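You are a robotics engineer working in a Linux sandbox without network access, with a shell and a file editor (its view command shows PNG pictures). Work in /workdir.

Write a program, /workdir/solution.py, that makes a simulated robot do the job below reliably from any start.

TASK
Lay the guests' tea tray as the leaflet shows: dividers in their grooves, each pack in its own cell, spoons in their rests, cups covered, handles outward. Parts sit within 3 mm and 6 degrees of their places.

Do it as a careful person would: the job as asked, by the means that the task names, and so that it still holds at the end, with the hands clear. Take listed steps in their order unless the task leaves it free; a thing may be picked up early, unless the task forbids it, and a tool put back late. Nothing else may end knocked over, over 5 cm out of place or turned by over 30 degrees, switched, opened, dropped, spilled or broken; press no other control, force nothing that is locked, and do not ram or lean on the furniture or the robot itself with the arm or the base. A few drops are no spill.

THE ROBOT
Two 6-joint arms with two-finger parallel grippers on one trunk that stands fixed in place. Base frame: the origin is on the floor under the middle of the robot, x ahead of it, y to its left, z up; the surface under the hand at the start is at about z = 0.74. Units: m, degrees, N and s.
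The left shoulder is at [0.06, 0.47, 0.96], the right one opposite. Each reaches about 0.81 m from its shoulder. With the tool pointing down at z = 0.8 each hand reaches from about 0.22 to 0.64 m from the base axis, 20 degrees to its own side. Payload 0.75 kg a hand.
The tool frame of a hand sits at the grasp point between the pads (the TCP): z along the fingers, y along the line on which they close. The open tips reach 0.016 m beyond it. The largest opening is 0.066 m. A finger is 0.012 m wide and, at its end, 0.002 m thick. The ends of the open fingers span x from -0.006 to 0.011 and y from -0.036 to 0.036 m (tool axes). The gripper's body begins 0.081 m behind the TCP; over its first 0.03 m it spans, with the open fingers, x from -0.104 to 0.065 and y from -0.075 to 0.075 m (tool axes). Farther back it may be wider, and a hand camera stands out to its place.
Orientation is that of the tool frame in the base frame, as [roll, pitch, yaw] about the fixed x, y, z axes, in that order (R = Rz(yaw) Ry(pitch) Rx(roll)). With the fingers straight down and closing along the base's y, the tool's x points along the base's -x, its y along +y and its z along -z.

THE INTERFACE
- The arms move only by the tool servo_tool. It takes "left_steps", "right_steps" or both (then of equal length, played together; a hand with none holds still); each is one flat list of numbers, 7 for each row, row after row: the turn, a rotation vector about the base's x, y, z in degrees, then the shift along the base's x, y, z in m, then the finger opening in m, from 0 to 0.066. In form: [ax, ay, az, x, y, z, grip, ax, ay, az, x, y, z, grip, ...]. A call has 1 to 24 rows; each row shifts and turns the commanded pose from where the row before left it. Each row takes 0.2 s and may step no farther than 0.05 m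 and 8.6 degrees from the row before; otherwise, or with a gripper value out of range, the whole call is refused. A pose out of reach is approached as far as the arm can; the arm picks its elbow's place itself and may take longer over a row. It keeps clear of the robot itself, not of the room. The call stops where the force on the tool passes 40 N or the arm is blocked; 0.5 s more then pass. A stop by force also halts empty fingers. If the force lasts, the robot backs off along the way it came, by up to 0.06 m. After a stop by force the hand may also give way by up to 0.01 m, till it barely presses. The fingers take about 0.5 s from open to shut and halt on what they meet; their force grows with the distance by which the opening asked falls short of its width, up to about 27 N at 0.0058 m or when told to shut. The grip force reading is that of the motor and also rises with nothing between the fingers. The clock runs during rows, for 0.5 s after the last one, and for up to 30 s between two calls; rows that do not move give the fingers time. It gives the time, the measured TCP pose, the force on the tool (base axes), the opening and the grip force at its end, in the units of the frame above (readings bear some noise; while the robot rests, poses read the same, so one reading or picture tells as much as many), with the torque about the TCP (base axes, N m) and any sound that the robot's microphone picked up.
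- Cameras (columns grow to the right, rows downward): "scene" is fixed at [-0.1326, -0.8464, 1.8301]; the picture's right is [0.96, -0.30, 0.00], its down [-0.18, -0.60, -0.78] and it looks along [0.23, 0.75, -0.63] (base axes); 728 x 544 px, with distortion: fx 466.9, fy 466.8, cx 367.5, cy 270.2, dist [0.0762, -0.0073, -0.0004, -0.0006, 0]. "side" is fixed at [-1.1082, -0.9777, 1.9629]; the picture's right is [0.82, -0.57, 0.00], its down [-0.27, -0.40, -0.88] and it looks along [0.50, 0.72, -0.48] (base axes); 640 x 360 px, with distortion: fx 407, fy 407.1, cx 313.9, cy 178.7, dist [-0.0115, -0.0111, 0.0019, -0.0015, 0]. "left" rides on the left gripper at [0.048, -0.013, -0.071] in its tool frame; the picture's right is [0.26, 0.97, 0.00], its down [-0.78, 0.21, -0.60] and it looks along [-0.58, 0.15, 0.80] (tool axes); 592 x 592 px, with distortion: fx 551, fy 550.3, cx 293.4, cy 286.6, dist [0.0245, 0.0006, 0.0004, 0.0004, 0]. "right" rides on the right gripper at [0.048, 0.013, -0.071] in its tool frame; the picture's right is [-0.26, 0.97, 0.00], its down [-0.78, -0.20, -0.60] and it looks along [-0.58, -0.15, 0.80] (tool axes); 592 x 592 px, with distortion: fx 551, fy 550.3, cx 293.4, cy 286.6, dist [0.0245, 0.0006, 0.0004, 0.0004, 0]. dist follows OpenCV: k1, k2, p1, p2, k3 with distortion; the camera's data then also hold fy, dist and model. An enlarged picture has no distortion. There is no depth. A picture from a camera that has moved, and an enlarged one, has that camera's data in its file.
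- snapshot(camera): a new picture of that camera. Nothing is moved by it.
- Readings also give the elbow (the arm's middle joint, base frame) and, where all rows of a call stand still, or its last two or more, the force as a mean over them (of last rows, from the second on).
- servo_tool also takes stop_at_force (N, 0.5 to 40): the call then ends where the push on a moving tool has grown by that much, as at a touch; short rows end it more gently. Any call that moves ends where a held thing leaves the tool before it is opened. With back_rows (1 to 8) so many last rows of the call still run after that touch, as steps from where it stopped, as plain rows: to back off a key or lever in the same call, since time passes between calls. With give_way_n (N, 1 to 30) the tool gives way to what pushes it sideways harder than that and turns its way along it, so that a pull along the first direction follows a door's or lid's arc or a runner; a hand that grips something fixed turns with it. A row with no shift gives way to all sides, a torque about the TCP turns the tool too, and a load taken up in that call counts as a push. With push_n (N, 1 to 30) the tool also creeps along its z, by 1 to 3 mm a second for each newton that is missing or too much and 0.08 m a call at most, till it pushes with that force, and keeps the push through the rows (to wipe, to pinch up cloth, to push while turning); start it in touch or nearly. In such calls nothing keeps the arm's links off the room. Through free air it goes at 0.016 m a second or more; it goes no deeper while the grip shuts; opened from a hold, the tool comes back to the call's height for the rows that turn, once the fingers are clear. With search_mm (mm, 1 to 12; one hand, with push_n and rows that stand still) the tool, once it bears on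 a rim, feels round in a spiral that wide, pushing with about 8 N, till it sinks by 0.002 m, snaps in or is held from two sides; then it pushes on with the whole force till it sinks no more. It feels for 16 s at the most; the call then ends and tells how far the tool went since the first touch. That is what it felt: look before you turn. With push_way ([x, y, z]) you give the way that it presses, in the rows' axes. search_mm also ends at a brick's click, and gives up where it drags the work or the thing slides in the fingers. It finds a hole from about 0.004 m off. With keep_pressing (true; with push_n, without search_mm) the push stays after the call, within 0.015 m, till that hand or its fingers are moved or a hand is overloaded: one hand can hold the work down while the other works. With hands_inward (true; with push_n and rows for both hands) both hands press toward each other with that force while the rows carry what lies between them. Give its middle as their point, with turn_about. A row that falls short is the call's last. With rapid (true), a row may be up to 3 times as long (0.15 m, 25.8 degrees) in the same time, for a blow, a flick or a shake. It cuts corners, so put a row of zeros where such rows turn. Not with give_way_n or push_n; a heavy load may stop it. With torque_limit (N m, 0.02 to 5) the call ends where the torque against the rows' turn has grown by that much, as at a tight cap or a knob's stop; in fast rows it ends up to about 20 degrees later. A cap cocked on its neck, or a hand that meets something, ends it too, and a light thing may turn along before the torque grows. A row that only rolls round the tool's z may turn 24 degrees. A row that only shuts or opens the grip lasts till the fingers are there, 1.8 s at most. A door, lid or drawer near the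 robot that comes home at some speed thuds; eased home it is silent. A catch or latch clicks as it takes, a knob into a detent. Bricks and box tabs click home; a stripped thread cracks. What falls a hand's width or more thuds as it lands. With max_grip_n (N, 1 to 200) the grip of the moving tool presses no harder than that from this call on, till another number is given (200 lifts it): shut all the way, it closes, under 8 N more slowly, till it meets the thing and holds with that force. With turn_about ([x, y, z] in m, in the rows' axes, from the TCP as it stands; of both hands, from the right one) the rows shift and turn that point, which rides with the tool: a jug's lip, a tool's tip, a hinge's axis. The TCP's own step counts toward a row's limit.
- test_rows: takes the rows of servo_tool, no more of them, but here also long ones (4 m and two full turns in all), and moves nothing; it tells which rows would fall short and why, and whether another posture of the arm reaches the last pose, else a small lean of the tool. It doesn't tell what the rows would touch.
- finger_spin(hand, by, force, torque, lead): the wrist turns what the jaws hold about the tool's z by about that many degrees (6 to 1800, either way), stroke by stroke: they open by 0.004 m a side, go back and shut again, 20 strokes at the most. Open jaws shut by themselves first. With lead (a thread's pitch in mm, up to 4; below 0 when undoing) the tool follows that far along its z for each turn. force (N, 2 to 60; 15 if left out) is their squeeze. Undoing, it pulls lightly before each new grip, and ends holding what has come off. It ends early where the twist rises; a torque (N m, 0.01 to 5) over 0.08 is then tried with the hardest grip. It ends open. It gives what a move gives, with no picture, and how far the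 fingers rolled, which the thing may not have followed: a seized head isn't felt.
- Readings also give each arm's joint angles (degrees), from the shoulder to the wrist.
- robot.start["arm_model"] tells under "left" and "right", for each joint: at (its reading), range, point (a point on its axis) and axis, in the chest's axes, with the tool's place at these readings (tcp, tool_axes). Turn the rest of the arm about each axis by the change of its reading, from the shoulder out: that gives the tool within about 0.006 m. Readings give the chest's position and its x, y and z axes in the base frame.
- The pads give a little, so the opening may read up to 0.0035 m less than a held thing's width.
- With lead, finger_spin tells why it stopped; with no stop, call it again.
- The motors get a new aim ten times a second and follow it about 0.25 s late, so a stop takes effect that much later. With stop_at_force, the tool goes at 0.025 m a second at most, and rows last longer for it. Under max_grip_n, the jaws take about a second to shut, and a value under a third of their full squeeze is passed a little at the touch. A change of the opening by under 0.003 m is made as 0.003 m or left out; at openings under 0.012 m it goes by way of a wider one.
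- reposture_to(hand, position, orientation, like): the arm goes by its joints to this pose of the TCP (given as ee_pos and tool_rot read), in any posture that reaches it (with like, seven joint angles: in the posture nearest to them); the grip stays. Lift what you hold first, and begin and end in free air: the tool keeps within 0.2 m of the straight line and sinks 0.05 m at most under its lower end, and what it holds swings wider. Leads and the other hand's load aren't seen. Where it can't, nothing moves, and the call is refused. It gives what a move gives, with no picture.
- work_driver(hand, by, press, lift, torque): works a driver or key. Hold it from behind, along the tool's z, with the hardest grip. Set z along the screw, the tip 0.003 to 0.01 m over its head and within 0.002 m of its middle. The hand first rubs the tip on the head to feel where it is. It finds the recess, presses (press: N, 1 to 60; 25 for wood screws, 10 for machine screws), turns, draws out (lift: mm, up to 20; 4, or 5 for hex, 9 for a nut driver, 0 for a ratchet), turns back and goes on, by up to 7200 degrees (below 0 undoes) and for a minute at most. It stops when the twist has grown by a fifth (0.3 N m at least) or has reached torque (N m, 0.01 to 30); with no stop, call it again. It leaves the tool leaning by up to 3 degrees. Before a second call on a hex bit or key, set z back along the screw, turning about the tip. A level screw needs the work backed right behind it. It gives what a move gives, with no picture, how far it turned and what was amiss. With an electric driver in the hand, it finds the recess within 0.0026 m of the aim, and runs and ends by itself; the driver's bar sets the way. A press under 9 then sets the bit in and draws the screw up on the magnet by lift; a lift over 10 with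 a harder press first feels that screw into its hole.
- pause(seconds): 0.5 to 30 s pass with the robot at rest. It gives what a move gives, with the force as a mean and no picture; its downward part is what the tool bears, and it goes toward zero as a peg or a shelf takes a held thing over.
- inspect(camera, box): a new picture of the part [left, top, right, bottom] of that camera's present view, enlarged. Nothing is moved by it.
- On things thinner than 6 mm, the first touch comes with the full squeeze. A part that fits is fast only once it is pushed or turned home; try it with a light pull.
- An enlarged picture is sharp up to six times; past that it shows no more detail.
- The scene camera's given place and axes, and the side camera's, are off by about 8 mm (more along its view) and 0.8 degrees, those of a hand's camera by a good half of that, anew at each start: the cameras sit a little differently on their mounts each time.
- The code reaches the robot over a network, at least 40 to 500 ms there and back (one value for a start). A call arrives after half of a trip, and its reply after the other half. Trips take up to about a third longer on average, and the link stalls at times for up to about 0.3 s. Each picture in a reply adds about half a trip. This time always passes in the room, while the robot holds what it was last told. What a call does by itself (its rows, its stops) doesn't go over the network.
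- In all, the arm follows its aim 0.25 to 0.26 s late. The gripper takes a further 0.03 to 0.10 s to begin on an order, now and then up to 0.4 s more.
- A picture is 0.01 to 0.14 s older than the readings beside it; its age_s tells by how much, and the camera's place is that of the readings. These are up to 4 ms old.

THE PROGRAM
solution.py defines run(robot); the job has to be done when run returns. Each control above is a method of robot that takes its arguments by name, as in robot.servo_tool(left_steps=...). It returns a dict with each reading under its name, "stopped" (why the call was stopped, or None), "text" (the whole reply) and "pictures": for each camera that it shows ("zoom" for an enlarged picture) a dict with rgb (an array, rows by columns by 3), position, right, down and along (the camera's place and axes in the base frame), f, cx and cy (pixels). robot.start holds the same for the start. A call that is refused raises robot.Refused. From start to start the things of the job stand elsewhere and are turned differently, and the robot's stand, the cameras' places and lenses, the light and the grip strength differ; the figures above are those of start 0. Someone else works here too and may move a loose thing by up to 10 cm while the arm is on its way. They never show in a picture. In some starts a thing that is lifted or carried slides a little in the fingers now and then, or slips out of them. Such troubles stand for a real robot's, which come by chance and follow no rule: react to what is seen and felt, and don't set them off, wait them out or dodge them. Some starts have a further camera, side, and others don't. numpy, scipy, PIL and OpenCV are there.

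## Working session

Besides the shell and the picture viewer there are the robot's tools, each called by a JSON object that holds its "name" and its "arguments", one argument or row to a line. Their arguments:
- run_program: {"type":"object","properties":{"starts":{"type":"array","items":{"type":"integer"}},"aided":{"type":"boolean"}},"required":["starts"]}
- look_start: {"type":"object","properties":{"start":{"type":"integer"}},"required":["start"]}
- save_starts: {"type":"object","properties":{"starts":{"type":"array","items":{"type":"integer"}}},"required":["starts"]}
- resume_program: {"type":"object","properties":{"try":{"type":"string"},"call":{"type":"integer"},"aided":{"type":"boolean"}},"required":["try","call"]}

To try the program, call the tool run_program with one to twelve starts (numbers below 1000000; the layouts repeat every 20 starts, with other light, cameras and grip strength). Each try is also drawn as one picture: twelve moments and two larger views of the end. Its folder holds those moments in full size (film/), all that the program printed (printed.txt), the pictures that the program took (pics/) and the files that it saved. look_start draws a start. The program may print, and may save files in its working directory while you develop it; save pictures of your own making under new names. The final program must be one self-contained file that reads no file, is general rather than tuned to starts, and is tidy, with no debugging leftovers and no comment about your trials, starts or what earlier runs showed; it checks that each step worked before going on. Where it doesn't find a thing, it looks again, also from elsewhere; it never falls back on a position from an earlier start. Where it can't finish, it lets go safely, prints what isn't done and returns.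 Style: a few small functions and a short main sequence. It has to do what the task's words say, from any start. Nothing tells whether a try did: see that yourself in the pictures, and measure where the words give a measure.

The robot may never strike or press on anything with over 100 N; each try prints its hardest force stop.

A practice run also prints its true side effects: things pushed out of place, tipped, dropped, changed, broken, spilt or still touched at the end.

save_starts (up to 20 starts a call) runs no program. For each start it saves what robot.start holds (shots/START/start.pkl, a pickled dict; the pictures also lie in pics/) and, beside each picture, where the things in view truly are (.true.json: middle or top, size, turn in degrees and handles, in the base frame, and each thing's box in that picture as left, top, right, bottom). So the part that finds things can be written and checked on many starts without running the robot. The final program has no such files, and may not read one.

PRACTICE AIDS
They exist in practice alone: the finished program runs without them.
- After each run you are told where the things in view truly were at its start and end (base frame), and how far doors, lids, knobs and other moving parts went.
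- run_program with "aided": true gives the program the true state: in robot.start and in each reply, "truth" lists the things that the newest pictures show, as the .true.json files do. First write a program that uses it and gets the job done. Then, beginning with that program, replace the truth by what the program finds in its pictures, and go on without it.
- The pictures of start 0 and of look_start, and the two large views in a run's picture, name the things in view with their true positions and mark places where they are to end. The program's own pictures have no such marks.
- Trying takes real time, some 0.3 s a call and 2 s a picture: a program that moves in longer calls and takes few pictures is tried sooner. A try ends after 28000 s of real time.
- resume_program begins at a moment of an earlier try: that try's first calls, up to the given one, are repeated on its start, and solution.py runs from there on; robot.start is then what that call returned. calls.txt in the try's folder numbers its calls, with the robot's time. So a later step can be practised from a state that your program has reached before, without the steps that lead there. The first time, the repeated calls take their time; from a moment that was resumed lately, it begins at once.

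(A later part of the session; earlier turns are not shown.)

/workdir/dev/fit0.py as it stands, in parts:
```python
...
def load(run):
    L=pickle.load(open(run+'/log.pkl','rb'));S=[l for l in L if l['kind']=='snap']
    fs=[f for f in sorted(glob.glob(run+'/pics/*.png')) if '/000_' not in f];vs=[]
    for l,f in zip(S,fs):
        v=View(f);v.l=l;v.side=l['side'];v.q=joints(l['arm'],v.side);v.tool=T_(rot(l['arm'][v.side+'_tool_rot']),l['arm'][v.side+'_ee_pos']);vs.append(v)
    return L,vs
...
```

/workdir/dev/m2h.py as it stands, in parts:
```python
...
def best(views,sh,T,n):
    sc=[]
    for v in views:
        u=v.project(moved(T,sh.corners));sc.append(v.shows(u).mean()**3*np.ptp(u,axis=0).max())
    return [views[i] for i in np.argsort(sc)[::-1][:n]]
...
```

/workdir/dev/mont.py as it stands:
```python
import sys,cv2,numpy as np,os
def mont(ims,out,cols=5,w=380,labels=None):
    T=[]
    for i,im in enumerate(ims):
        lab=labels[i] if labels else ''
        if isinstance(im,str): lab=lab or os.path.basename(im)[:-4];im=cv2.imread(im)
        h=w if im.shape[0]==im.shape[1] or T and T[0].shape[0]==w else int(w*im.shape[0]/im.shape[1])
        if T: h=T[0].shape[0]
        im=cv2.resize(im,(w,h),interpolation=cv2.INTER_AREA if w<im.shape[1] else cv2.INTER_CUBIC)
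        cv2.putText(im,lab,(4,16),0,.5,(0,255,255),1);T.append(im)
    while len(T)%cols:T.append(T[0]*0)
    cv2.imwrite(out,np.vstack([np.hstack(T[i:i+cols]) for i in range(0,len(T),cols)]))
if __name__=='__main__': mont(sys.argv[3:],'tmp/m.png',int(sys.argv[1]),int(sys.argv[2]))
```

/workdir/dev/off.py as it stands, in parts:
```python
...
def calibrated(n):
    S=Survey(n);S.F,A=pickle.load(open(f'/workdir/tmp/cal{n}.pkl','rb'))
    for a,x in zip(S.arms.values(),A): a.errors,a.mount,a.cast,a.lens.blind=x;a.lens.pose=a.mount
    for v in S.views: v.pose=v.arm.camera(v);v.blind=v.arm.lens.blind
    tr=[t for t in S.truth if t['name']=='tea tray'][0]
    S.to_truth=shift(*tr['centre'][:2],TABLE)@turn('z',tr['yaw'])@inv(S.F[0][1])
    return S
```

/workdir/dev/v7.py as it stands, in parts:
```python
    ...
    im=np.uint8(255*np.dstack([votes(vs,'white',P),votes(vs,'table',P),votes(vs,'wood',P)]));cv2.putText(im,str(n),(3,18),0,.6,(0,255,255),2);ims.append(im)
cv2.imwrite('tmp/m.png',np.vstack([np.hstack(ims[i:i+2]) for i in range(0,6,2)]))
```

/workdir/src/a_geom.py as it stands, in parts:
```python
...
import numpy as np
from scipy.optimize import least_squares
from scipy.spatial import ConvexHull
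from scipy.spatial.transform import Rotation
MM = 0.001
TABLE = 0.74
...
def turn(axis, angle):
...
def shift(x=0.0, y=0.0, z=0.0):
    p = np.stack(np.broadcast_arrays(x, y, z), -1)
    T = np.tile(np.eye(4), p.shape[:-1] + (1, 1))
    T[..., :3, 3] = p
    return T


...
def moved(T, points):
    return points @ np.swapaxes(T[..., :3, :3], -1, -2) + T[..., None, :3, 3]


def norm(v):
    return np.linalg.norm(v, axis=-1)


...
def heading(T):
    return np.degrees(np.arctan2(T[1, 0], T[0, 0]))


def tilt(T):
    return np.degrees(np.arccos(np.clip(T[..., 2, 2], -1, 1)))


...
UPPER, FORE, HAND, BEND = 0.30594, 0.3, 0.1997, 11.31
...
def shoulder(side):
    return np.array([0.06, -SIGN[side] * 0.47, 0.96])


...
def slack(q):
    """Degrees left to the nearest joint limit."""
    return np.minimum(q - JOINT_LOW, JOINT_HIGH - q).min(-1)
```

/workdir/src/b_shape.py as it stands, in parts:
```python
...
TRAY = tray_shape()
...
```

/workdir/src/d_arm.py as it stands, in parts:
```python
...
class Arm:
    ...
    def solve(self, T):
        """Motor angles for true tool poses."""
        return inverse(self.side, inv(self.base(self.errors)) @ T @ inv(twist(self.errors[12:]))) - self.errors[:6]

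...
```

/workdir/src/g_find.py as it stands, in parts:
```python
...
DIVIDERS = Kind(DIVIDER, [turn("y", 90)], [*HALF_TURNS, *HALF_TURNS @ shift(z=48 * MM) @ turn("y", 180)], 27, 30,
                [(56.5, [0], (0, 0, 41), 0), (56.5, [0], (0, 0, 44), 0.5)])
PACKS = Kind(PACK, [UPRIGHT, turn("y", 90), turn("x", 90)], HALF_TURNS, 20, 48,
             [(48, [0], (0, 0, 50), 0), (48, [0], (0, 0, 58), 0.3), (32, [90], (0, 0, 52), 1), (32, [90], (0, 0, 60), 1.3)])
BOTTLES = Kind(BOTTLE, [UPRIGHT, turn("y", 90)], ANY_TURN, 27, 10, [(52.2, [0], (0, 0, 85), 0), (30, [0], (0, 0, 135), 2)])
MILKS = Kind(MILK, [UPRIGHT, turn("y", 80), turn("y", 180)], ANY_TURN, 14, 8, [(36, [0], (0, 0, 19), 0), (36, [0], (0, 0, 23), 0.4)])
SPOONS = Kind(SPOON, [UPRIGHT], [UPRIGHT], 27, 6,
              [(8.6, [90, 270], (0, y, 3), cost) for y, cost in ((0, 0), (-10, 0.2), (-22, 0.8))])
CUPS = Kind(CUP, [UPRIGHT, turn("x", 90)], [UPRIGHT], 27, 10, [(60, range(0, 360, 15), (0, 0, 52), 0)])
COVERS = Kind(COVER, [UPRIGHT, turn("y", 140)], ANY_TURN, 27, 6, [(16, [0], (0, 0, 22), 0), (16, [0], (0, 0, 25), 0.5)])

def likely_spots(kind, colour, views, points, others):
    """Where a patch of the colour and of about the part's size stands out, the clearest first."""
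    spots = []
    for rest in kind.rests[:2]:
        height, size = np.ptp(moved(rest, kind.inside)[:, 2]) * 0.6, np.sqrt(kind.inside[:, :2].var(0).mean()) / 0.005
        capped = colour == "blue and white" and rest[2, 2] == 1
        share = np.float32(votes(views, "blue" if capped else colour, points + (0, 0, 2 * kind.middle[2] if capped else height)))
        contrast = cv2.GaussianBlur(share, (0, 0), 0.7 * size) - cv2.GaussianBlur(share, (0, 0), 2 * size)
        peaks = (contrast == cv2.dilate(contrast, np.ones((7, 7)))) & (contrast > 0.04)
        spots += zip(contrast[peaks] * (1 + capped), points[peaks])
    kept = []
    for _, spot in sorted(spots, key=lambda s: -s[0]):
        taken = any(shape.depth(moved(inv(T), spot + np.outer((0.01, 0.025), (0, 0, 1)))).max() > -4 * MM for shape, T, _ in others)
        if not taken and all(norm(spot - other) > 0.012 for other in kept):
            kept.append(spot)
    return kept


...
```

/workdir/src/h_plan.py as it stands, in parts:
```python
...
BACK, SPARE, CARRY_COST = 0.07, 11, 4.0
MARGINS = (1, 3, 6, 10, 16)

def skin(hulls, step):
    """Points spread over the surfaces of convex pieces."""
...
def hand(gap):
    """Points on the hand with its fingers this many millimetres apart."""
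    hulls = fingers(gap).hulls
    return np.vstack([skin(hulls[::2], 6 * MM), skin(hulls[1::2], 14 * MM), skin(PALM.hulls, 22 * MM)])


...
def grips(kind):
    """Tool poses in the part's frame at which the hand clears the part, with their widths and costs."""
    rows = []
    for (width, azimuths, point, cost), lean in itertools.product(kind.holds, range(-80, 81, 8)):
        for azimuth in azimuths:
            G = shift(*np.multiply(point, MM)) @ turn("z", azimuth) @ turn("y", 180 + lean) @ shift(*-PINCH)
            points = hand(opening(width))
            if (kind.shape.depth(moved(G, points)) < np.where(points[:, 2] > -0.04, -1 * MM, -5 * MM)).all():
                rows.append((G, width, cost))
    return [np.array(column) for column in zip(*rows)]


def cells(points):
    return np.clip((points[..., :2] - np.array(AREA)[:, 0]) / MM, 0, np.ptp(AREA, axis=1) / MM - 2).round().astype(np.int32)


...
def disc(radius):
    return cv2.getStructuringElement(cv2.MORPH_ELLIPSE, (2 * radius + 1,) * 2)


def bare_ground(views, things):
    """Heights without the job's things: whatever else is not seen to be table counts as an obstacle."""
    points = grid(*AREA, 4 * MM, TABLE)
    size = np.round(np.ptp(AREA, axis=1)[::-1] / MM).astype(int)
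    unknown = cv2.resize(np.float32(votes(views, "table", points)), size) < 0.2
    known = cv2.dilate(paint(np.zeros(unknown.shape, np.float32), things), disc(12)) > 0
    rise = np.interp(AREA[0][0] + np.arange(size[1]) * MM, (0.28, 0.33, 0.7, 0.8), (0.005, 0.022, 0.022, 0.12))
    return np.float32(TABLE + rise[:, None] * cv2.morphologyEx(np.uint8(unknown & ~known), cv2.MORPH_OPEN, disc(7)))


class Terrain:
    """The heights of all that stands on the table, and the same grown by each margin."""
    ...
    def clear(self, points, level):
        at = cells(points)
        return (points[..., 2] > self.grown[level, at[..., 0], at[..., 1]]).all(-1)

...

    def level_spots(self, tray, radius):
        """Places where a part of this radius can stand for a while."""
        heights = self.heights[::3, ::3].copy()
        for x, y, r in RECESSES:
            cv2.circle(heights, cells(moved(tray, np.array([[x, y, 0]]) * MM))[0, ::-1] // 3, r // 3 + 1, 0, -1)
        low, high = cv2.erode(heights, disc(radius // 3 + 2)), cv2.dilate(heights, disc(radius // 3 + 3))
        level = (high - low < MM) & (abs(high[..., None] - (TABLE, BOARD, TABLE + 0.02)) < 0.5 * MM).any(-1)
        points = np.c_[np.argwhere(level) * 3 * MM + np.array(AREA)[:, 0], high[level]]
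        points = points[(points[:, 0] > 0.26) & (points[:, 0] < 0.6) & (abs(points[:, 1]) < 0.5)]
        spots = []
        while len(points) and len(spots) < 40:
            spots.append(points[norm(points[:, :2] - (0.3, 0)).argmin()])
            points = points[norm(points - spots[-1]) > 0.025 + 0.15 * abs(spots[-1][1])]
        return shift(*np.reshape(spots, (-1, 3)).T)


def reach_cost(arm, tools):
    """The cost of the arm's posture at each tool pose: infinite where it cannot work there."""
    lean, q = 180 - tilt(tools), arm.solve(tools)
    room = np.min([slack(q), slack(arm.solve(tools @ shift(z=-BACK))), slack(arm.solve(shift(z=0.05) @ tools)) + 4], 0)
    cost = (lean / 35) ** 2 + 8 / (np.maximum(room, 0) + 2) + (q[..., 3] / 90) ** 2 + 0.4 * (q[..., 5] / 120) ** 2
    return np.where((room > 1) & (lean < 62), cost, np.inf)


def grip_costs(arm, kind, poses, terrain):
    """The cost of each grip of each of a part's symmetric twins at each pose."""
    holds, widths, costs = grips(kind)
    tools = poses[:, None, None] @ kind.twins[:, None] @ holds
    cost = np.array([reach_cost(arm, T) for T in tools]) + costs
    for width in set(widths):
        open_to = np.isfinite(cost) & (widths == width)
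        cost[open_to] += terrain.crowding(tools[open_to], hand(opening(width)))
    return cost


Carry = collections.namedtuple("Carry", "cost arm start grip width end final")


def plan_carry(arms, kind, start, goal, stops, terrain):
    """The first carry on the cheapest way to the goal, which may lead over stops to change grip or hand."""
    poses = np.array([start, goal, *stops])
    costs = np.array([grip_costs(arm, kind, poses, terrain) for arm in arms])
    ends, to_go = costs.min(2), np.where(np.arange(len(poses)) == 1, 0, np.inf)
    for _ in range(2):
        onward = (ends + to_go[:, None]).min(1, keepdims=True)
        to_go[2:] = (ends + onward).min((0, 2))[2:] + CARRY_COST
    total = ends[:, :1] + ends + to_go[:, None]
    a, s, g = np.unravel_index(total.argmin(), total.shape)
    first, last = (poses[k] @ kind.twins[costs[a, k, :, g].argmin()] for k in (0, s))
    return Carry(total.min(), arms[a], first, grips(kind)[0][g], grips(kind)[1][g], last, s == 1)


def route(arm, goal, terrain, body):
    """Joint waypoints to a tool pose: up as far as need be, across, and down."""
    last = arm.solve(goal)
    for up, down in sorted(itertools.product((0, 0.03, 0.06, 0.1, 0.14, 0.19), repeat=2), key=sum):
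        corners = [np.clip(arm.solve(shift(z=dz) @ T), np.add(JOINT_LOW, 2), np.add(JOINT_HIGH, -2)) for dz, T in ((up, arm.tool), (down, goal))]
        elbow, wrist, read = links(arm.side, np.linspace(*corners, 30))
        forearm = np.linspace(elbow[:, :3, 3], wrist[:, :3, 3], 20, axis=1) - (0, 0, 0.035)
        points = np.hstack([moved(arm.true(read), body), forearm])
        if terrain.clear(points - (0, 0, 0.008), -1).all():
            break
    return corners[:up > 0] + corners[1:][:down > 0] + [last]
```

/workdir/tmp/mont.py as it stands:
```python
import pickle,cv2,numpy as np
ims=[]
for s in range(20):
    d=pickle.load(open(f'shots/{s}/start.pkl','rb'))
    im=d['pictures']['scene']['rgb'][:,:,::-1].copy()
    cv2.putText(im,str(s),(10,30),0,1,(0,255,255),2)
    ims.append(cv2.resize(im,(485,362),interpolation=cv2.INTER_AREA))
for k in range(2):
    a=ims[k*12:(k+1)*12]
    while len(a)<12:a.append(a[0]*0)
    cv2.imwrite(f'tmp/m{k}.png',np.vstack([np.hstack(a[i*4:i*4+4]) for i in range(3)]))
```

```bash
cd /workdir; python - <<'E'
s=open('src/h_plan.py').read()
s=s.replace("range(-80, 81, 8)):","range(-128, 129, 8)):")
s=s.replace('''    def level_spots(self, tray, radius):
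        """Places where a part of this radius can stand for a while."""
''','''    def level_spots(self, tray, radius, spacing):
        """Places where a part of this radius (millimetres) can stand for a while, densest between the arms."""
''')
s=s.replace('''        while len(points) and len(spots) < 40:
''','''        while len(points):
''').replace("> 0.025 + 0.15 * abs(spots[-1][1])]","> spacing * (1 + 6 * abs(spots[-1][1]))]")
s=s.replace("(points[:, 0] < 0.6) & (abs(points[:, 1]) < 0.5)]","(points[:, 0] < 0.58) & (abs(points[:, 1]) < 0.5)]")
i=s.index('def reach_cost');j=s.index('def grip_costs')
s=s[:i]+'''def reach_cost(arm, tools):
    """The cost of the arm's posture at each tool pose: infinite where it cannot work there."""
    lean = 180 - tilt(tools)
    near = (lean < 62) & (norm(tools[..., :3, 3] - HAND * tools[..., :3, 2] - shoulder(arm.side)) < UPPER + FORE + 0.02)
    T, cost = tools[near], np.full(lean.shape, np.inf)
    q = arm.solve(T)
    room = np.min([slack(q), slack(arm.solve(T @ shift(z=-BACK))), slack(arm.solve(shift(z=0.05) @ T)) + 4], 0)
    posture = 8 / (np.maximum(room, 0) + 2) + (q[:, 3] / 90) ** 2 + 0.4 * (q[:, 5] / 120) ** 2
    cost[near] = np.where(room > 1, (lean[near] / 35) ** 2 + posture, np.inf)
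    return cost


'''+s[j:]
s=s.replace('''Carry = collections''','''def level_stops(kind, start, tray, terrain):
    """Poses on level ground in which a part can be put down, upright or as it lies now."""
    lying = max(range(len(kind.rests)), key=lambda k: ((kind.rests[k] @ kind.twins)[:, 2] @ start[2] * 0 + (kind.rests[k] @ kind.twins)[:, 2, :3] @ start[2, :3]).max())
    stops = []
    for rest in kind.rests[sorted({0, lying})]:
        corners = moved(rest, kind.shape.corners - kind.middle)
        attitude = shift(z=-corners[:, 2].min()) @ rest @ shift(*-kind.middle)
        yaws = range(0, 360 // len(kind.twins) if rest[2, 2] == 1 else 360, 30)
        spots = terrain.level_spots(tray, int(np.percentile(norm(corners[:, :2]), 40) / MM), 0.02 if len(yaws) == 1 else 0.04)
        stops += list((spots[:, None] @ turn("z", yaws) @ attitude).reshape(-1, 4, 4))
    return stops


Carry = collections''').replace("((kind.rests[k] @ kind.twins)[:, 2] @ start[2] * 0 + (kind.rests[k] @ kind.twins)[:, 2, :3] @ start[2, :3]).max()","((kind.rests[k] @ kind.twins)[:, 2, :3] @ start[2, :3]).max()")
s+='''

def tray_costs(arms, trays):
    """How awkward the whole job is for each pose of the tray, if each step's parts come from its usual side."""
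    total = np.zeros(len(trays))
    for step in STEPS:
        tools = np.array(step.places)[:, None, None] @ step.kind.twins[:, None] @ grips(step.kind)[0]
        steep = 180 - tilt(tools[0]) < (45 if len(step.kind.twins) < 5 else 30)
        cost = {arm.side: np.array([reach_cost(arm, T @ tools[:, steep]).min(1) for T in trays]) for arm in arms}
        own = cost.pop(step.side)
        over = cost.popitem()[1] + CARRY_COST + (own.min(1, keepdims=True) if step.kind in (DIVIDERS, SPOONS) else 2)
        total += np.minimum(np.minimum(own, over), 40).sum(1)
    return total


def better_tray_pose(arms, tray, terrain):
    """Where to draw the tray so that the arms reach its places; it stays if little is gained."""
    outline, trays, prices = skin(TRAY.hulls[:1], 10 * MM) * (1, 1, 0), [tray], [0]
    for dx, dy in itertools.product((0, *np.arange(-0.04, -0.25, -0.02)), np.arange(-0.12, 0.121, 0.02)):
        way = shift(*np.linspace((0, 0), (dx, dy), 12)[1:].T) @ tray
        at = cells(moved(way, outline))
        free = terrain.grown[2, at[..., 0], at[..., 1]] < TABLE + 0.0065
        if np.hypot(dx, dy) > 0.035 and free[2:].all():
            trays.append(way[-1])
            prices.append(4 + 4 * (np.hypot(dx, dy) > 0.048) + 20 * np.hypot(dx, dy))
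    return trays[np.argmin(tray_costs(arms, trays) + prices)]
'''
open('src/h_plan.py','w').write(s)
s=open('src/g_find.py').read()
s=s.replace("(32, [90], (0, 0, 60), 1.3)])","(32, [90], (0, 0, 60), 1.3),\n              (48, [0], (0, 0, 33), 0.5)])")
s=s.replace('''

def likely_spots''','''
Step = collections.namedtuple("Step", "names kind colours side places")


def places(*rows):
    return [shift(x * MM, y * MM, z * MM) @ turn("z", yaw) for x, y, z, yaw in rows]


STEPS = [  # the leaflet's steps; places in the tray's frame
    Step(["divider"] * 3, DIVIDERS, ["wood"] * 3, "left", places(*[(x, 76, 20, 0) for x in (-114, -76, -38)])),
    Step(["green tea", "breakfast tea", "coffee", "sugar"], PACKS, ["green", "red", "purple", "yellow"], "left",
         places(*[(x, 76, 20, 0) for x in (-133, -95, -57, -19)])),
    Step(["bottle"], BOTTLES, ["blue and white"], "right", places((110, 68, 10, 0))),
    Step(["milk"] * 2, MILKS, ["blue and white"] * 2, "left", places((0, -18, 12, 0), (0, -78, 12, 0))),
    Step(["spoon"] * 2, SPOONS, ["white"] * 2, "right", places((-50, -45.5, 32, 0), (50, -45.5, 32, 0))),
    Step(["cup"] * 2, CUPS, ["white"] * 2, "right", places((-108, -40, 10, 180), (108, -40, 10, 0))),
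    Step(["cover"] * 2, COVERS, ["teal"] * 2, "right", places((-108, -40, 70, 0), (108, -40, 70, 0)))]


def likely_spots''')
open('src/g_find.py','w').write(s)
E
cat > dev/p1.py <<'E'
import off;from off import *
KN={'spoon':SPOONS,'divider':DIVIDERS,'green':PACKS,'breakfast':PACKS,'coffee pack':PACKS,'sugar':PACKS,'cover':COVERS,'bottle':BOTTLES,'tea cup':CUPS,'milk':MILKS}
NM={'green tea':'green','breakfast tea':'breakfast','coffee':'coffee pack','cup':'tea cup'}
for n in map(int,sys.argv[1:]):
    S=calibrated(n);found=pickle.load(open(f'tmp/found{n}.pkl','rb'));arms=list(S.arms.values());t=time.time()
    ground=bare_ground(S.views,S.F+[(KN[a].shape,T) for a,T in found]);t0=S.F[0][1]
    tray=better_tray_pose(arms,t0,Terrain(ground,S.F[1:]+[(KN[a].shape,T) for a,T in found]));F=[(TRAY,tray)]+S.F[1:];todo=list(found);done=[]
    line=f'{n} ({t0[0,3]:.2f},{t0[1,3]:.2f},{heading(tray):.0f})>({tray[0,3]:.2f},{tray[1,3]:.2f}) {time.time()-t:.0f}s '
    for step in STEPS:
      for name,G in sorted(zip(step.names,step.places),key=lambda p:-norm((tray@p[1])[:3,3]-shoulder(step.side))):
        name=NM.get(name,name);kind=KN[name];best=None
        for i,(a,T) in enumerate(todo):
            if a!=name: continue
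            ter=Terrain(ground,F+[(KN[b].shape,U) for j,(b,U) in enumerate(todo) if j!=i]+done)
            c=plan_carry(arms,kind,T,tray@G,[],ter)
            if c.cost>CARRY_COST+2.5:
                if kind in(SPOONS,DIVIDERS): stops=[tray@g for g in step.places if all(norm((tray@g)[:3,3]-U[:3,3])>.01 for _,U in done)]
                else: stops=level_stops(kind,T,tray,ter)
                c=plan_carry(arms,kind,T,tray@G,stops,ter)
            if best is None or c.cost<best[0].cost: best=c,i
        if best is None: line+=f'{name[:3]}:? ';continue
        c,i=best;todo.pop(i);done.append((kind.shape,tray@G))
        if c.cost>3: line+=f"{name[:3]}:{c.cost:.1f}{c.arm.side[0]}{'' if c.final else '*'}{180-tilt(c.end@c.grip):.0f} "
    print(line,f'{time.time()-t:.0f}s')
E
(python dev/p1.py 0 1 2 3 4 > tmp/a.txt 2>&1 &  python dev/p1.py 5 7 11 13 15 18 > tmp/b.txt 2>&1; wait); cat tmp/a.txt tmp/b.txt | tail -20
```

```text
0 (0.43,0.08,92)>(0.43,0.08) 1s bot:4.7r40 spo:infl*127 spo:infl*127 tea:infl*137 tea:3.1r32 cov:5.5r*0  20s
1 (0.41,0.10,-90)>(0.41,0.10) 1s sug:12.5l*14 cof:13.1l*22 mil:8.8l56 spo:7.4r*8 tea:11.7r*0 cov:5.9r*0  38s
2 (0.47,0.13,-96)>(0.47,0.13) 1s mil:4.7l40 spo:infl*127 spo:infl*127 tea:6.1r*16 cov:5.2r*0  26s
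3 (0.49,0.03,178)>(0.43,0.09) 1s div:5.1l32 gre:6.2l40 bre:3.7l24 mil:6.4l56 spo:infl*127 spo:infl*128 tea:6.4r*8 tea:6.7r*16 cov:5.9r*0  30s
4 (0.59,0.12,-88)>(0.45,0.08) 1s bre:10.6l*40 gre:4.4l40 spo:7.7r*16 tea:13.8r*8 tea:4.0r40 cov:5.9r*8  18s
5 (0.52,0.11,-11)>(0.52,0.11) 1s bot:6.7r*8 mil:11.8l*8 spo:infl*127 spo:5.2r32 tea:10.6r*8 tea:12.0r*48 cov:8.9r*0  50s
7 (0.47,-0.01,-176)>(0.47,-0.01) 1s div:infl*128 div:infl*128 div:infl*127 gre:9.2l*8 bre:7.9l*8 cof:8.0l*16 sug:6.9l*16 spo:11.2r*16 spo:infl*128 tea:9.4r*24 cov:5.3r40  18s
11 (0.51,-0.02,-88)>(0.43,0.00) 1s cof:9.0l*16 tea:?  3s
13 (0.48,0.09,-86)>(0.48,0.09) 1s bre:11.8l*14 spo:9.1r*24 spo:3.9r24 tea:5.5r*8 cov:5.2r*0  31s
15 (0.48,0.08,-97)>(0.40,0.06) 1s spo:6.9r*8 tea:4.0r40 cov:4.6r40  3s
18 (0.46,0.02,-86)>(0.42,0.02) 1s bre:11.2l*6 mil:? spo:3.0r16 tea:7.8r*0  9s
```

```bash
cd /workdir; cat > dev/p2.py <<'E'
import off;from off import *
KN={'spoon':SPOONS,'divider':DIVIDERS,'green':PACKS,'breakfast':PACKS,'coffee pack':PACKS,'sugar':PACKS,'cover':COVERS,'bottle':BOTTLES,'tea cup':CUPS,'milk':MILKS}
ims=[]
for n in (0,2,5,7,3,13):
    S=calibrated(n);found=pickle.load(open(f'tmp/found{n}.pkl','rb'));th=S.F+[(KN[a].shape,T) for a,T in found]
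    h=Terrain(bare_ground(S.views,th),th).heights[::-2,::-2]
    im=cv2.applyColorMap(np.uint8(np.clip(np.sqrt(np.maximum(h-TABLE,0)/.15)*255,0,255)),cv2.COLORMAP_TURBO);cv2.putText(im,str(n),(3,18),0,.6,(255,255,255),2);ims.append(im)
cv2.imwrite('tmp/m.png',np.vstack([np.hstack(ims[i:i+2]) for i in range(0,6,2)]))
E
rm -f tmp/m.png; python dev/p2.py 2>&1 | tail
```

```text
(no output)
```

View /workdir/tmp/m.png

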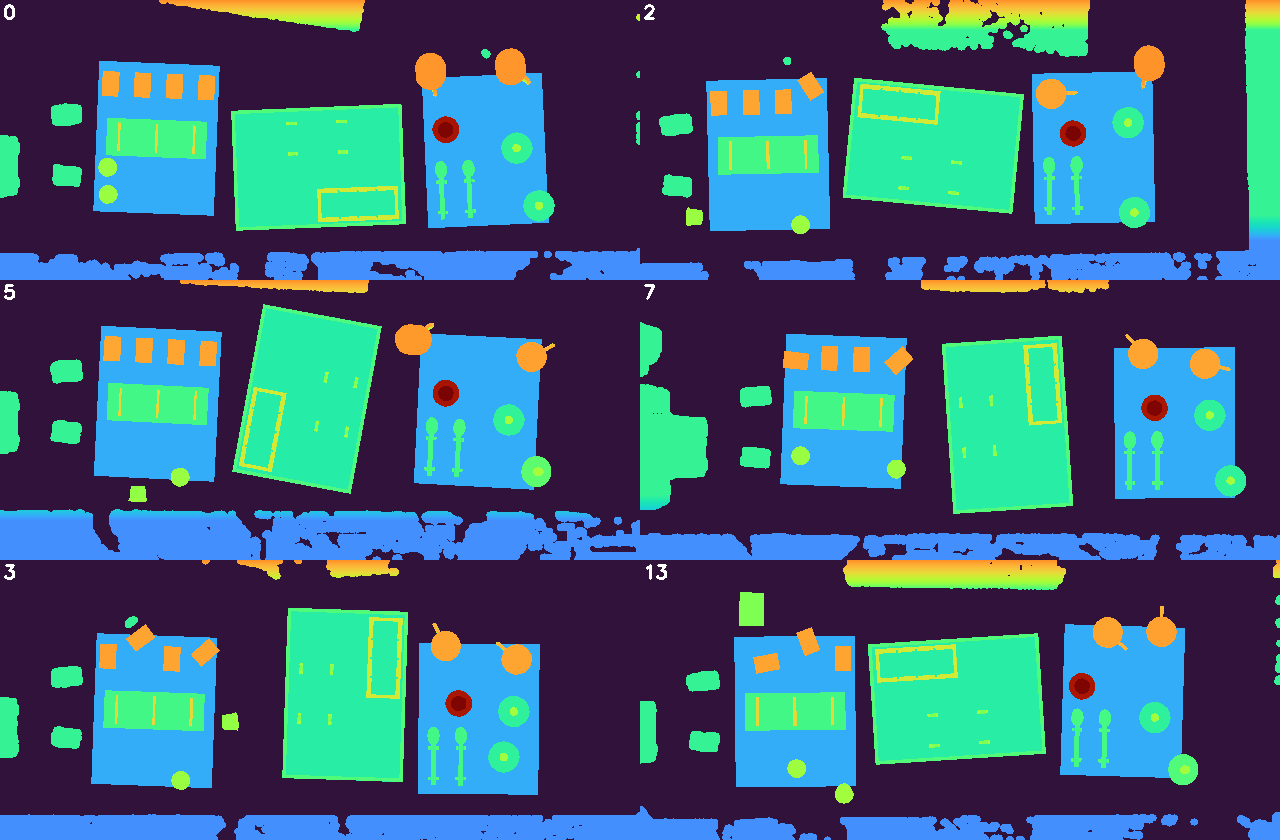

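```bash
cd /workdir; python - <<'E'
s=open('src/h_plan.py').read()
s=s.replace('''    rise = np.interp(AREA[0][0] + np.arange(size[1]) * MM, (0.28, 0.33, 0.7, 0.8), (0.005, 0.022, 0.022, 0.12))
    return np.float32(TABLE + rise[:, None] * cv2.morphologyEx(np.uint8(unknown & ~known), cv2.MORPH_OPEN, disc(7)))
''','''    x = AREA[0][0] + np.arange(size[1])[:, None] * MM
    other = cv2.morphologyEx(np.uint8(unknown & ~known), cv2.MORPH_OPEN, disc(9))
    front = percentile_filter((x * other * (x < 0.33)).max(0), 65, 400)
    return np.float32(TABLE + np.where(x <= front, BEYOND_EDGE, other * np.interp(x, (0.7, 0.8), (0.022, 0.12))))
''').replace("MARGINS = (1, 3, 6, 10, 16)","MARGINS, BEYOND_EDGE = (1, 3, 6, 10, 16), 0.002")
s=s.replace("cv2.erode(heights, disc(radius // 3 + 2)), cv2.dilate(heights, disc(radius // 3 + 3))","cv2.erode(heights, disc(radius // 3)), cv2.dilate(heights, disc(radius // 3 + 2))")
i=s.index('def level_stops');j=s.index('Carry = ')
s=s[:i]+'''def possible_stops(kind, start, vacant, tray, terrain):
    """Poses in which a part can be put down on its way: vacant places of its kind, and level ground."""
    stops = [T @ turn("z", yaw) for T in vacant for yaw in (range(0, 360, 30) if kind is CUPS else [0])]
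    if kind in (DIVIDERS, SPOONS):
        return stops
    lying = np.argmax([((rest @ kind.twins)[:, 2, :3] @ start[2, :3]).max() for rest in kind.rests])
    for rest in kind.rests[sorted({0, lying})]:
        corners = moved(rest, kind.shape.corners - kind.middle)
        attitude = shift(z=-corners[:, 2].min()) @ rest @ shift(*-kind.middle)
        yaws = range(0, 360 // len(kind.twins) if rest[2, 2] == 1 else 360, 30)
        radius = int(np.percentile(norm(corners[:, :2]), 40) / MM)
        spots = terrain.level_spots(tray, radius, 0.02 if len(yaws) == 1 else 0.035)
        stops += list((spots[:, None] @ turn("z", yaws) @ attitude).reshape(-1, 4, 4))
    upper = kind.shape.corners[kind.shape.corners[:, 2] > 0.014]
    return [T for T in stops if kind is not CUPS or terrain.clear(moved(T, upper), 0)]


'''+s[j:]
i=s.index('def plan_carry');j=s.index('def route')
s=s[:i]+'''def plan_carry(arms, kind, start, goal, stops, terrain):
    """The first carry on the cheapest way to the goal, which may lead over stops to change grip or hand."""
    rolls = np.array([0, -12, 12, -24, 24] if kind is SPOONS else [0])
    poses = np.array([start, *goal @ shift(z=abs(rolls) * MM / 12) @ turn("y", rolls), *stops])
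    costs = np.array([grip_costs(arm, kind, poses, terrain) for arm in arms])
    ends, first_stop = costs.min(2), 1 + len(rolls)
    to_go = np.r_[np.inf, (rolls / 18) ** 2, np.full(len(stops), np.inf)]
    for _ in range(2):
        onward = (ends + to_go[:, None]).min(1, keepdims=True)
        to_go[first_stop:] = (ends + onward).min((0, 2))[first_stop:] + CARRY_COST
    total = ends[:, :1] + ends + to_go[:, None]
    a, s, g = np.unravel_index(total.argmin(), total.shape)
    first, last = (poses[k] @ kind.twins[costs[a, k, :, g].argmin()] for k in (0, s))
    return Carry(total.min(), arms[a], first, grips(kind)[0][g], grips(kind)[1][g], last, s < first_stop)


'''+s[j:]
i=s.index('def better_tray_pose')
s=s[:i]+'''def better_tray_pose(arms, tray, terrain):
    """Where to draw the tray so that the arms reach its places; it stays if little is gained."""
    outline, trays, prices = skin(TRAY.hulls[:1], 10 * MM) * (1, 1, 0), [tray], [0]
    for dx, dy in itertools.product(np.arange(0, -0.24, -0.015), np.arange(-0.12, 0.121, 0.015)):
        way, length = shift(*np.linspace((0, 0), (dx, dy), 10)[2:].T) @ tray, np.hypot(dx, dy)
        at = cells(moved(way, outline))
        free = (terrain.grown[1, at[..., 0], at[..., 1]] < TABLE + 0.006).all()
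        overhang = (terrain.heights[at[-1, :, 0], at[-1, :, 1]] > TABLE + MM).mean()
        if length > 0.03 and free and overhang < 0.1:
            trays.append(way[-1])
            prices.append(3 + 2 * (length > 0.048) + 15 * length + 100 * overhang)
    return trays[np.argmin(tray_costs(arms, trays) + prices)]
'''
open('src/h_plan.py','w').write(s)
s=open('src/a_geom.py').read()
s=s.replace("from scipy.optimize import least_squares\n","from scipy.ndimage import percentile_filter\n")
open('src/a_geom.py','w').write(s)
s=open('dev/p1.py').read()
i=s.index("                if kind in(SPOONS");j=s.index("                c=plan_carry(arms,kind,T,tray@G,stops")
s=s[:i]+"                stops=possible_stops(kind,T,[tray@g for g in step.places if all(norm((tray@g)[:3,3]-U[:3,3])>.01 for _,U in done)],tray,ter)\n"+s[j:]
open('dev/p1.py','w').write(s)
E
(python dev/p1.py 0 1 2 3 4 > tmp/a.txt 2>&1 &  python dev/p1.py 5 7 11 13 15 18 > tmp/b.txt 2>&1; wait); cat tmp/a.txt tmp/b.txt | tail -20
```

```text
0 (0.43,0.08,92)>(0.43,0.08) 1s bot:4.7r40 spo:infl127 spo:4.1r20 tea:7.6r*24 tea:3.1r32 cov:5.5r*0  26s
1 (0.41,0.10,-90)>(0.38,0.07) 1s sug:12.5l*14 cof:13.0l*22 mil:9.6l56 spo:3.8r20 tea:4.5r40 cov:4.3r40  35s
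2 (0.47,0.13,-96)>(0.39,0.12) 1s mil:4.7l40 spo:8.7r*16 tea:6.3r*24 cov:5.3r*8  28s
3 (0.49,0.03,178)>(0.42,0.09) 1s div:4.0l32 gre:4.9l32 bre:3.1l24 mil:6.5l56 spo:infl127 spo:infl128 tea:7.0r*0 tea:7.6r*16 cov:5.9r*0  54s
4 (0.59,0.12,-88)>(0.44,0.07) 1s bre:10.5l*40 gre:4.4l40 spo:5.5r29 tea:6.2r*8 tea:4.1r40 cov:6.2r48  12s
5 (0.52,0.11,-11)>(0.49,0.14) 1s bot:5.9r*8 mil:10.9l*0 spo:11.3r41 spo:4.7r27 tea:8.2r*8 tea:11.8r*48 cov:7.1r*0  62s
7 (0.47,-0.01,-176)>(0.44,-0.07) 1s div:infl128 div:infl128 div:infl127 gre:7.0l*8 bre:6.3l*8 cof:7.2l*16 sug:6.1l*0 spo:3.1r14  11s
11 (0.51,-0.02,-88)>(0.42,-0.00) 1s cof:8.9l*16 tea:?  4s
13 (0.48,0.09,-86)>(0.39,0.07) 1s bre:12.1l*14 spo:3.9r20 tea:5.1r40 cov:3.4r40  11s
15 (0.48,0.08,-97)>(0.40,0.05) 1s spo:4.1r25 tea:3.5r40 cov:4.4r40  3s
18 (0.46,0.02,-86)>(0.42,0.02) 1s bre:11.2l*6 mil:? tea:7.1r*8  13s
```

```bash
cd /workdir; cat > dev/p3.py <<'E'
import off;from off import *
KN={'spoon':SPOONS,'divider':DIVIDERS,'green':PACKS,'breakfast':PACKS,'coffee pack':PACKS,'sugar':PACKS,'cover':COVERS,'bottle':BOTTLES,'tea cup':CUPS,'milk':MILKS}
def show(lbl,arm,kind,T,ter):
    G=grips(kind)[0];c=grip_costs(arm,kind,T[None],ter)[0].min(0);r=reach_cost(arm,T@kind.twins[:,None]@G).min(0)
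    ln=np.degrees(np.arctan2(G[:,1 if kind is SPOONS else 0,2],-G[:,2,2])).round().astype(int)
    print(lbl,arm.side,'reach',sorted(set(ln[np.isfinite(r)].tolist())),'free',sorted(set(ln[np.isfinite(c)].tolist())))
for n,name,xy,step in((0,'spoon',(.43,.08),STEPS[4]),(3,'spoon',(.42,.09),STEPS[4]),(7,'divider',(.47,.05),STEPS[0])):
    S=calibrated(n);found=pickle.load(open(f'tmp/found{n}.pkl','rb'));arms=list(S.arms.values());tray=S.F[0][1].copy();tray[:2,3]=xy
    g=bare_ground(S.views,S.F+[(KN[a].shape,T) for a,T in found]);T=[T for a,T in found if a==name][0]
    ter=Terrain(g,[(TRAY,tray)]+S.F[1:]+[(KN[a].shape,U) for a,U in found if U is not T and a!='bottle'])
    show(f'{n} pick',S.arms[step.side],step.kind,T,ter)
    for k,P in enumerate(step.places):
        for a in arms: show(f'  goal{k} {(tray@P)[:2,3]}',a,step.kind,tray@P,ter)
E
python dev/p3.py
```

```text
0 pick right reach [-40, -32, -24, -16, -8, 0, 8, 16, 24, 32, 40, 48, 56] free [-40, -32, -24, -16, -8, 0, 8, 16, 24, 32, 40, 48, 56]
  goal0 [0.477 0.032] left reach [-48, -40, -32, -24, -16, -8] free [-40, -32, -24, -16, -8]
  goal0 [0.477 0.032] right reach [-48, -40, -32] free [-40, -32]
  goal1 [0.474 0.132] left reach [-48, -40, -32, -24, -16, -8, 0, 8, 16] free [-48, -40, -32, -24, -16, -8, 0, 8, 16]
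  goal1 [0.474 0.132] right reach [] free []
3 pick right reach [-48, -40, -32, -24, -16, -8, 0, 8, 16, 24, 32, 40, 48, 56] free [-48, -40, -32, -24, -16, -8, 0, 8, 16, 24, 32, 40, 48, 56]
  goal0 [0.472 0.134] left reach [-24, -16, -8, 0, 8, 16, 24, 32, 40, 48, 56] free [-24, -16, -8, 0, 8, 16, 24, 32, 40, 48]
  goal0 [0.472 0.134] right reach [] free []
  goal1 [0.372 0.137] left reach [-40, -32, -24, -16, -8, 0, 8, 16, 24, 32, 40, 48, 56] free [-40, -32, -24, -16, -8, 0, 8, 16, 24, 32, 40, 48, 56]
  goal1 [0.372 0.137] right reach [-48, -40, -32] free [-48, -40]
7 pick left reach [-128, -120, -56, -48, -40, -32, -24, -16, -8, 0, 8, 16, 24, 32, 40, 48, 56, 120, 128] free [-56, -48, -40, -32, -24, -16, -8, 0, 8, 16, 24, 32, 40, 48, 56]
  goal0 [ 0.589 -0.018] left reach [] free []
  goal0 [ 0.589 -0.018] right reach [-56, -48, 48, 56] free [-48, 48, 56]
  goal1 [ 0.551 -0.021] left reach [] free []
  goal1 [ 0.551 -0.021] right reach [-128, -120, -56, -48, -40, -32, 32, 40, 48, 56, 120, 128] free [-48, -40, -32, 32, 40, 48, 56]
  goal2 [ 0.513 -0.023] left reach [] free []
  goal2 [ 0.513 -0.023] right reach [-128, -120, -56, -48, -40, -32, -24, -16, 24, 32, 40, 48, 56, 120, 128] free [-48, -40, -32, -24, -16, 24, 32, 40, 48, 56]
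```

```bash
cd /workdir; cat > dev/p4.py <<'E'
import off;from off import *
S=calibrated(7);a=S.arms['left'];tray=S.F[0][1].copy();tray[:2,3]=.47,.05;print(a.errors)
for ln in(-56,-48,-40,40,48,56):
  for az in(0,180):
    T=tray@STEPS[0].places[2]@shift(z=.041)@turn('z',az)@turn('y',180+ln)@shift(*-PINCH)
    w=T[:3,3]-HAND*T[:3,2]-shoulder('left')
    if norm(w)<.63: print(ln,az,w,norm(w),a.solve(T),a.solve(T@shift(z=-BACK)))
E
python dev/p4.py; python -c "
import pickle;s=pickle.load(open('/workdir/shots/7/start.pkl','rb'));print([j['range'] for j in s['arm_model']['left']['joints']] if 'joints' in s['arm_model']['left'] else s['arm_model']['left'])"
```

```text
[-0.465 -0.409  0.39   1.175 -1.235  2.123  0.004  0.001  0.    -0.     0.001  0.005 -0.005 -0.001 -0.     0.    -0.001 -0.002]
-56 180 [ 0.284 -0.505 -0.039] 0.5803972934546994 [ 60.886  66.892  44.045 -63.394  58.439  92.811] [ 66.275  56.35   57.589 -64.346  61.492  98.603]
-48 180 [ 0.302 -0.504 -0.017] 0.5874179747451151 [ 59.284  67.09   39.173 -51.467  59.831  82.212] [ 63.971  55.632  52.909 -52.757  61.87   87.53 ]
-40 180 [ 0.323 -0.502  0.003] 0.5971663298998232 [ 57.483  69.507  30.459 -39.73   64.664  71.395] [ 61.387  56.826  45.359 -41.134  65.372  76.267]
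40 0 [ 0.316 -0.503 -0.003] 0.5938673268422265 [  58.342   70.355   29.992  -40.339   65.401 -107.465] [  62.272   57.604   45.084  -41.682   66.071 -102.527]
48 0 [ 0.296 -0.504 -0.024] 0.5849347892867298 [ 60.071  68.353  38.073 -51.827  60.856 -96.969] [ 64.776  56.771  52.139 -53.074  62.803 -91.525]
56 0 [ 0.279 -0.505 -0.047] 0.578813066415284 [ 61.581  68.514  42.384 -63.416  59.604 -86.819] [ 66.978  57.808  56.356 -64.365  62.542 -80.82 ]
{'at': [53.03, 21.57, 0.0, 70.98, 0.02, 88.41, 52.74], 'range': [[-175.0, 175.0], [-104.0, 70.0], [0.0, 0.0], [2.0, 178.0], [-175.0, 175.0], [-105.0, 126.0], [-175.0, 175.0]], 'point': [[0.06, 0.47, -0.048], [0.06, 0.47, 0.0], [0.06, 0.47, 0.0], [0.1597, 0.3376, 0.2571], [0.2798, 0.178, 0.2482], [0.3399, 0.0982, 0.2437], [0.3388, 0.0996, 0.139]], 'axis': [[0.0, 0.0, -1.0], [0.7989, 0.6014, 0.0], [0.0, 0.0, 0.0], [0.7989, 0.6014, 0.0], [-0.6008, 0.7981, 0.0446], [0.7989, 0.6014, -0.0003], [0.0105, -0.0133, 0.9999]], 'slides': [False, False, False, False, False, False, False], 'tcp': [0.3379, 0.1008, 0.044], 'tool_axes': [[-0.9999, 0.0041, 0.0097], [0.0042, 0.9999, 0.0133], [-0.0097, 0.0133, -0.9999]]}
```

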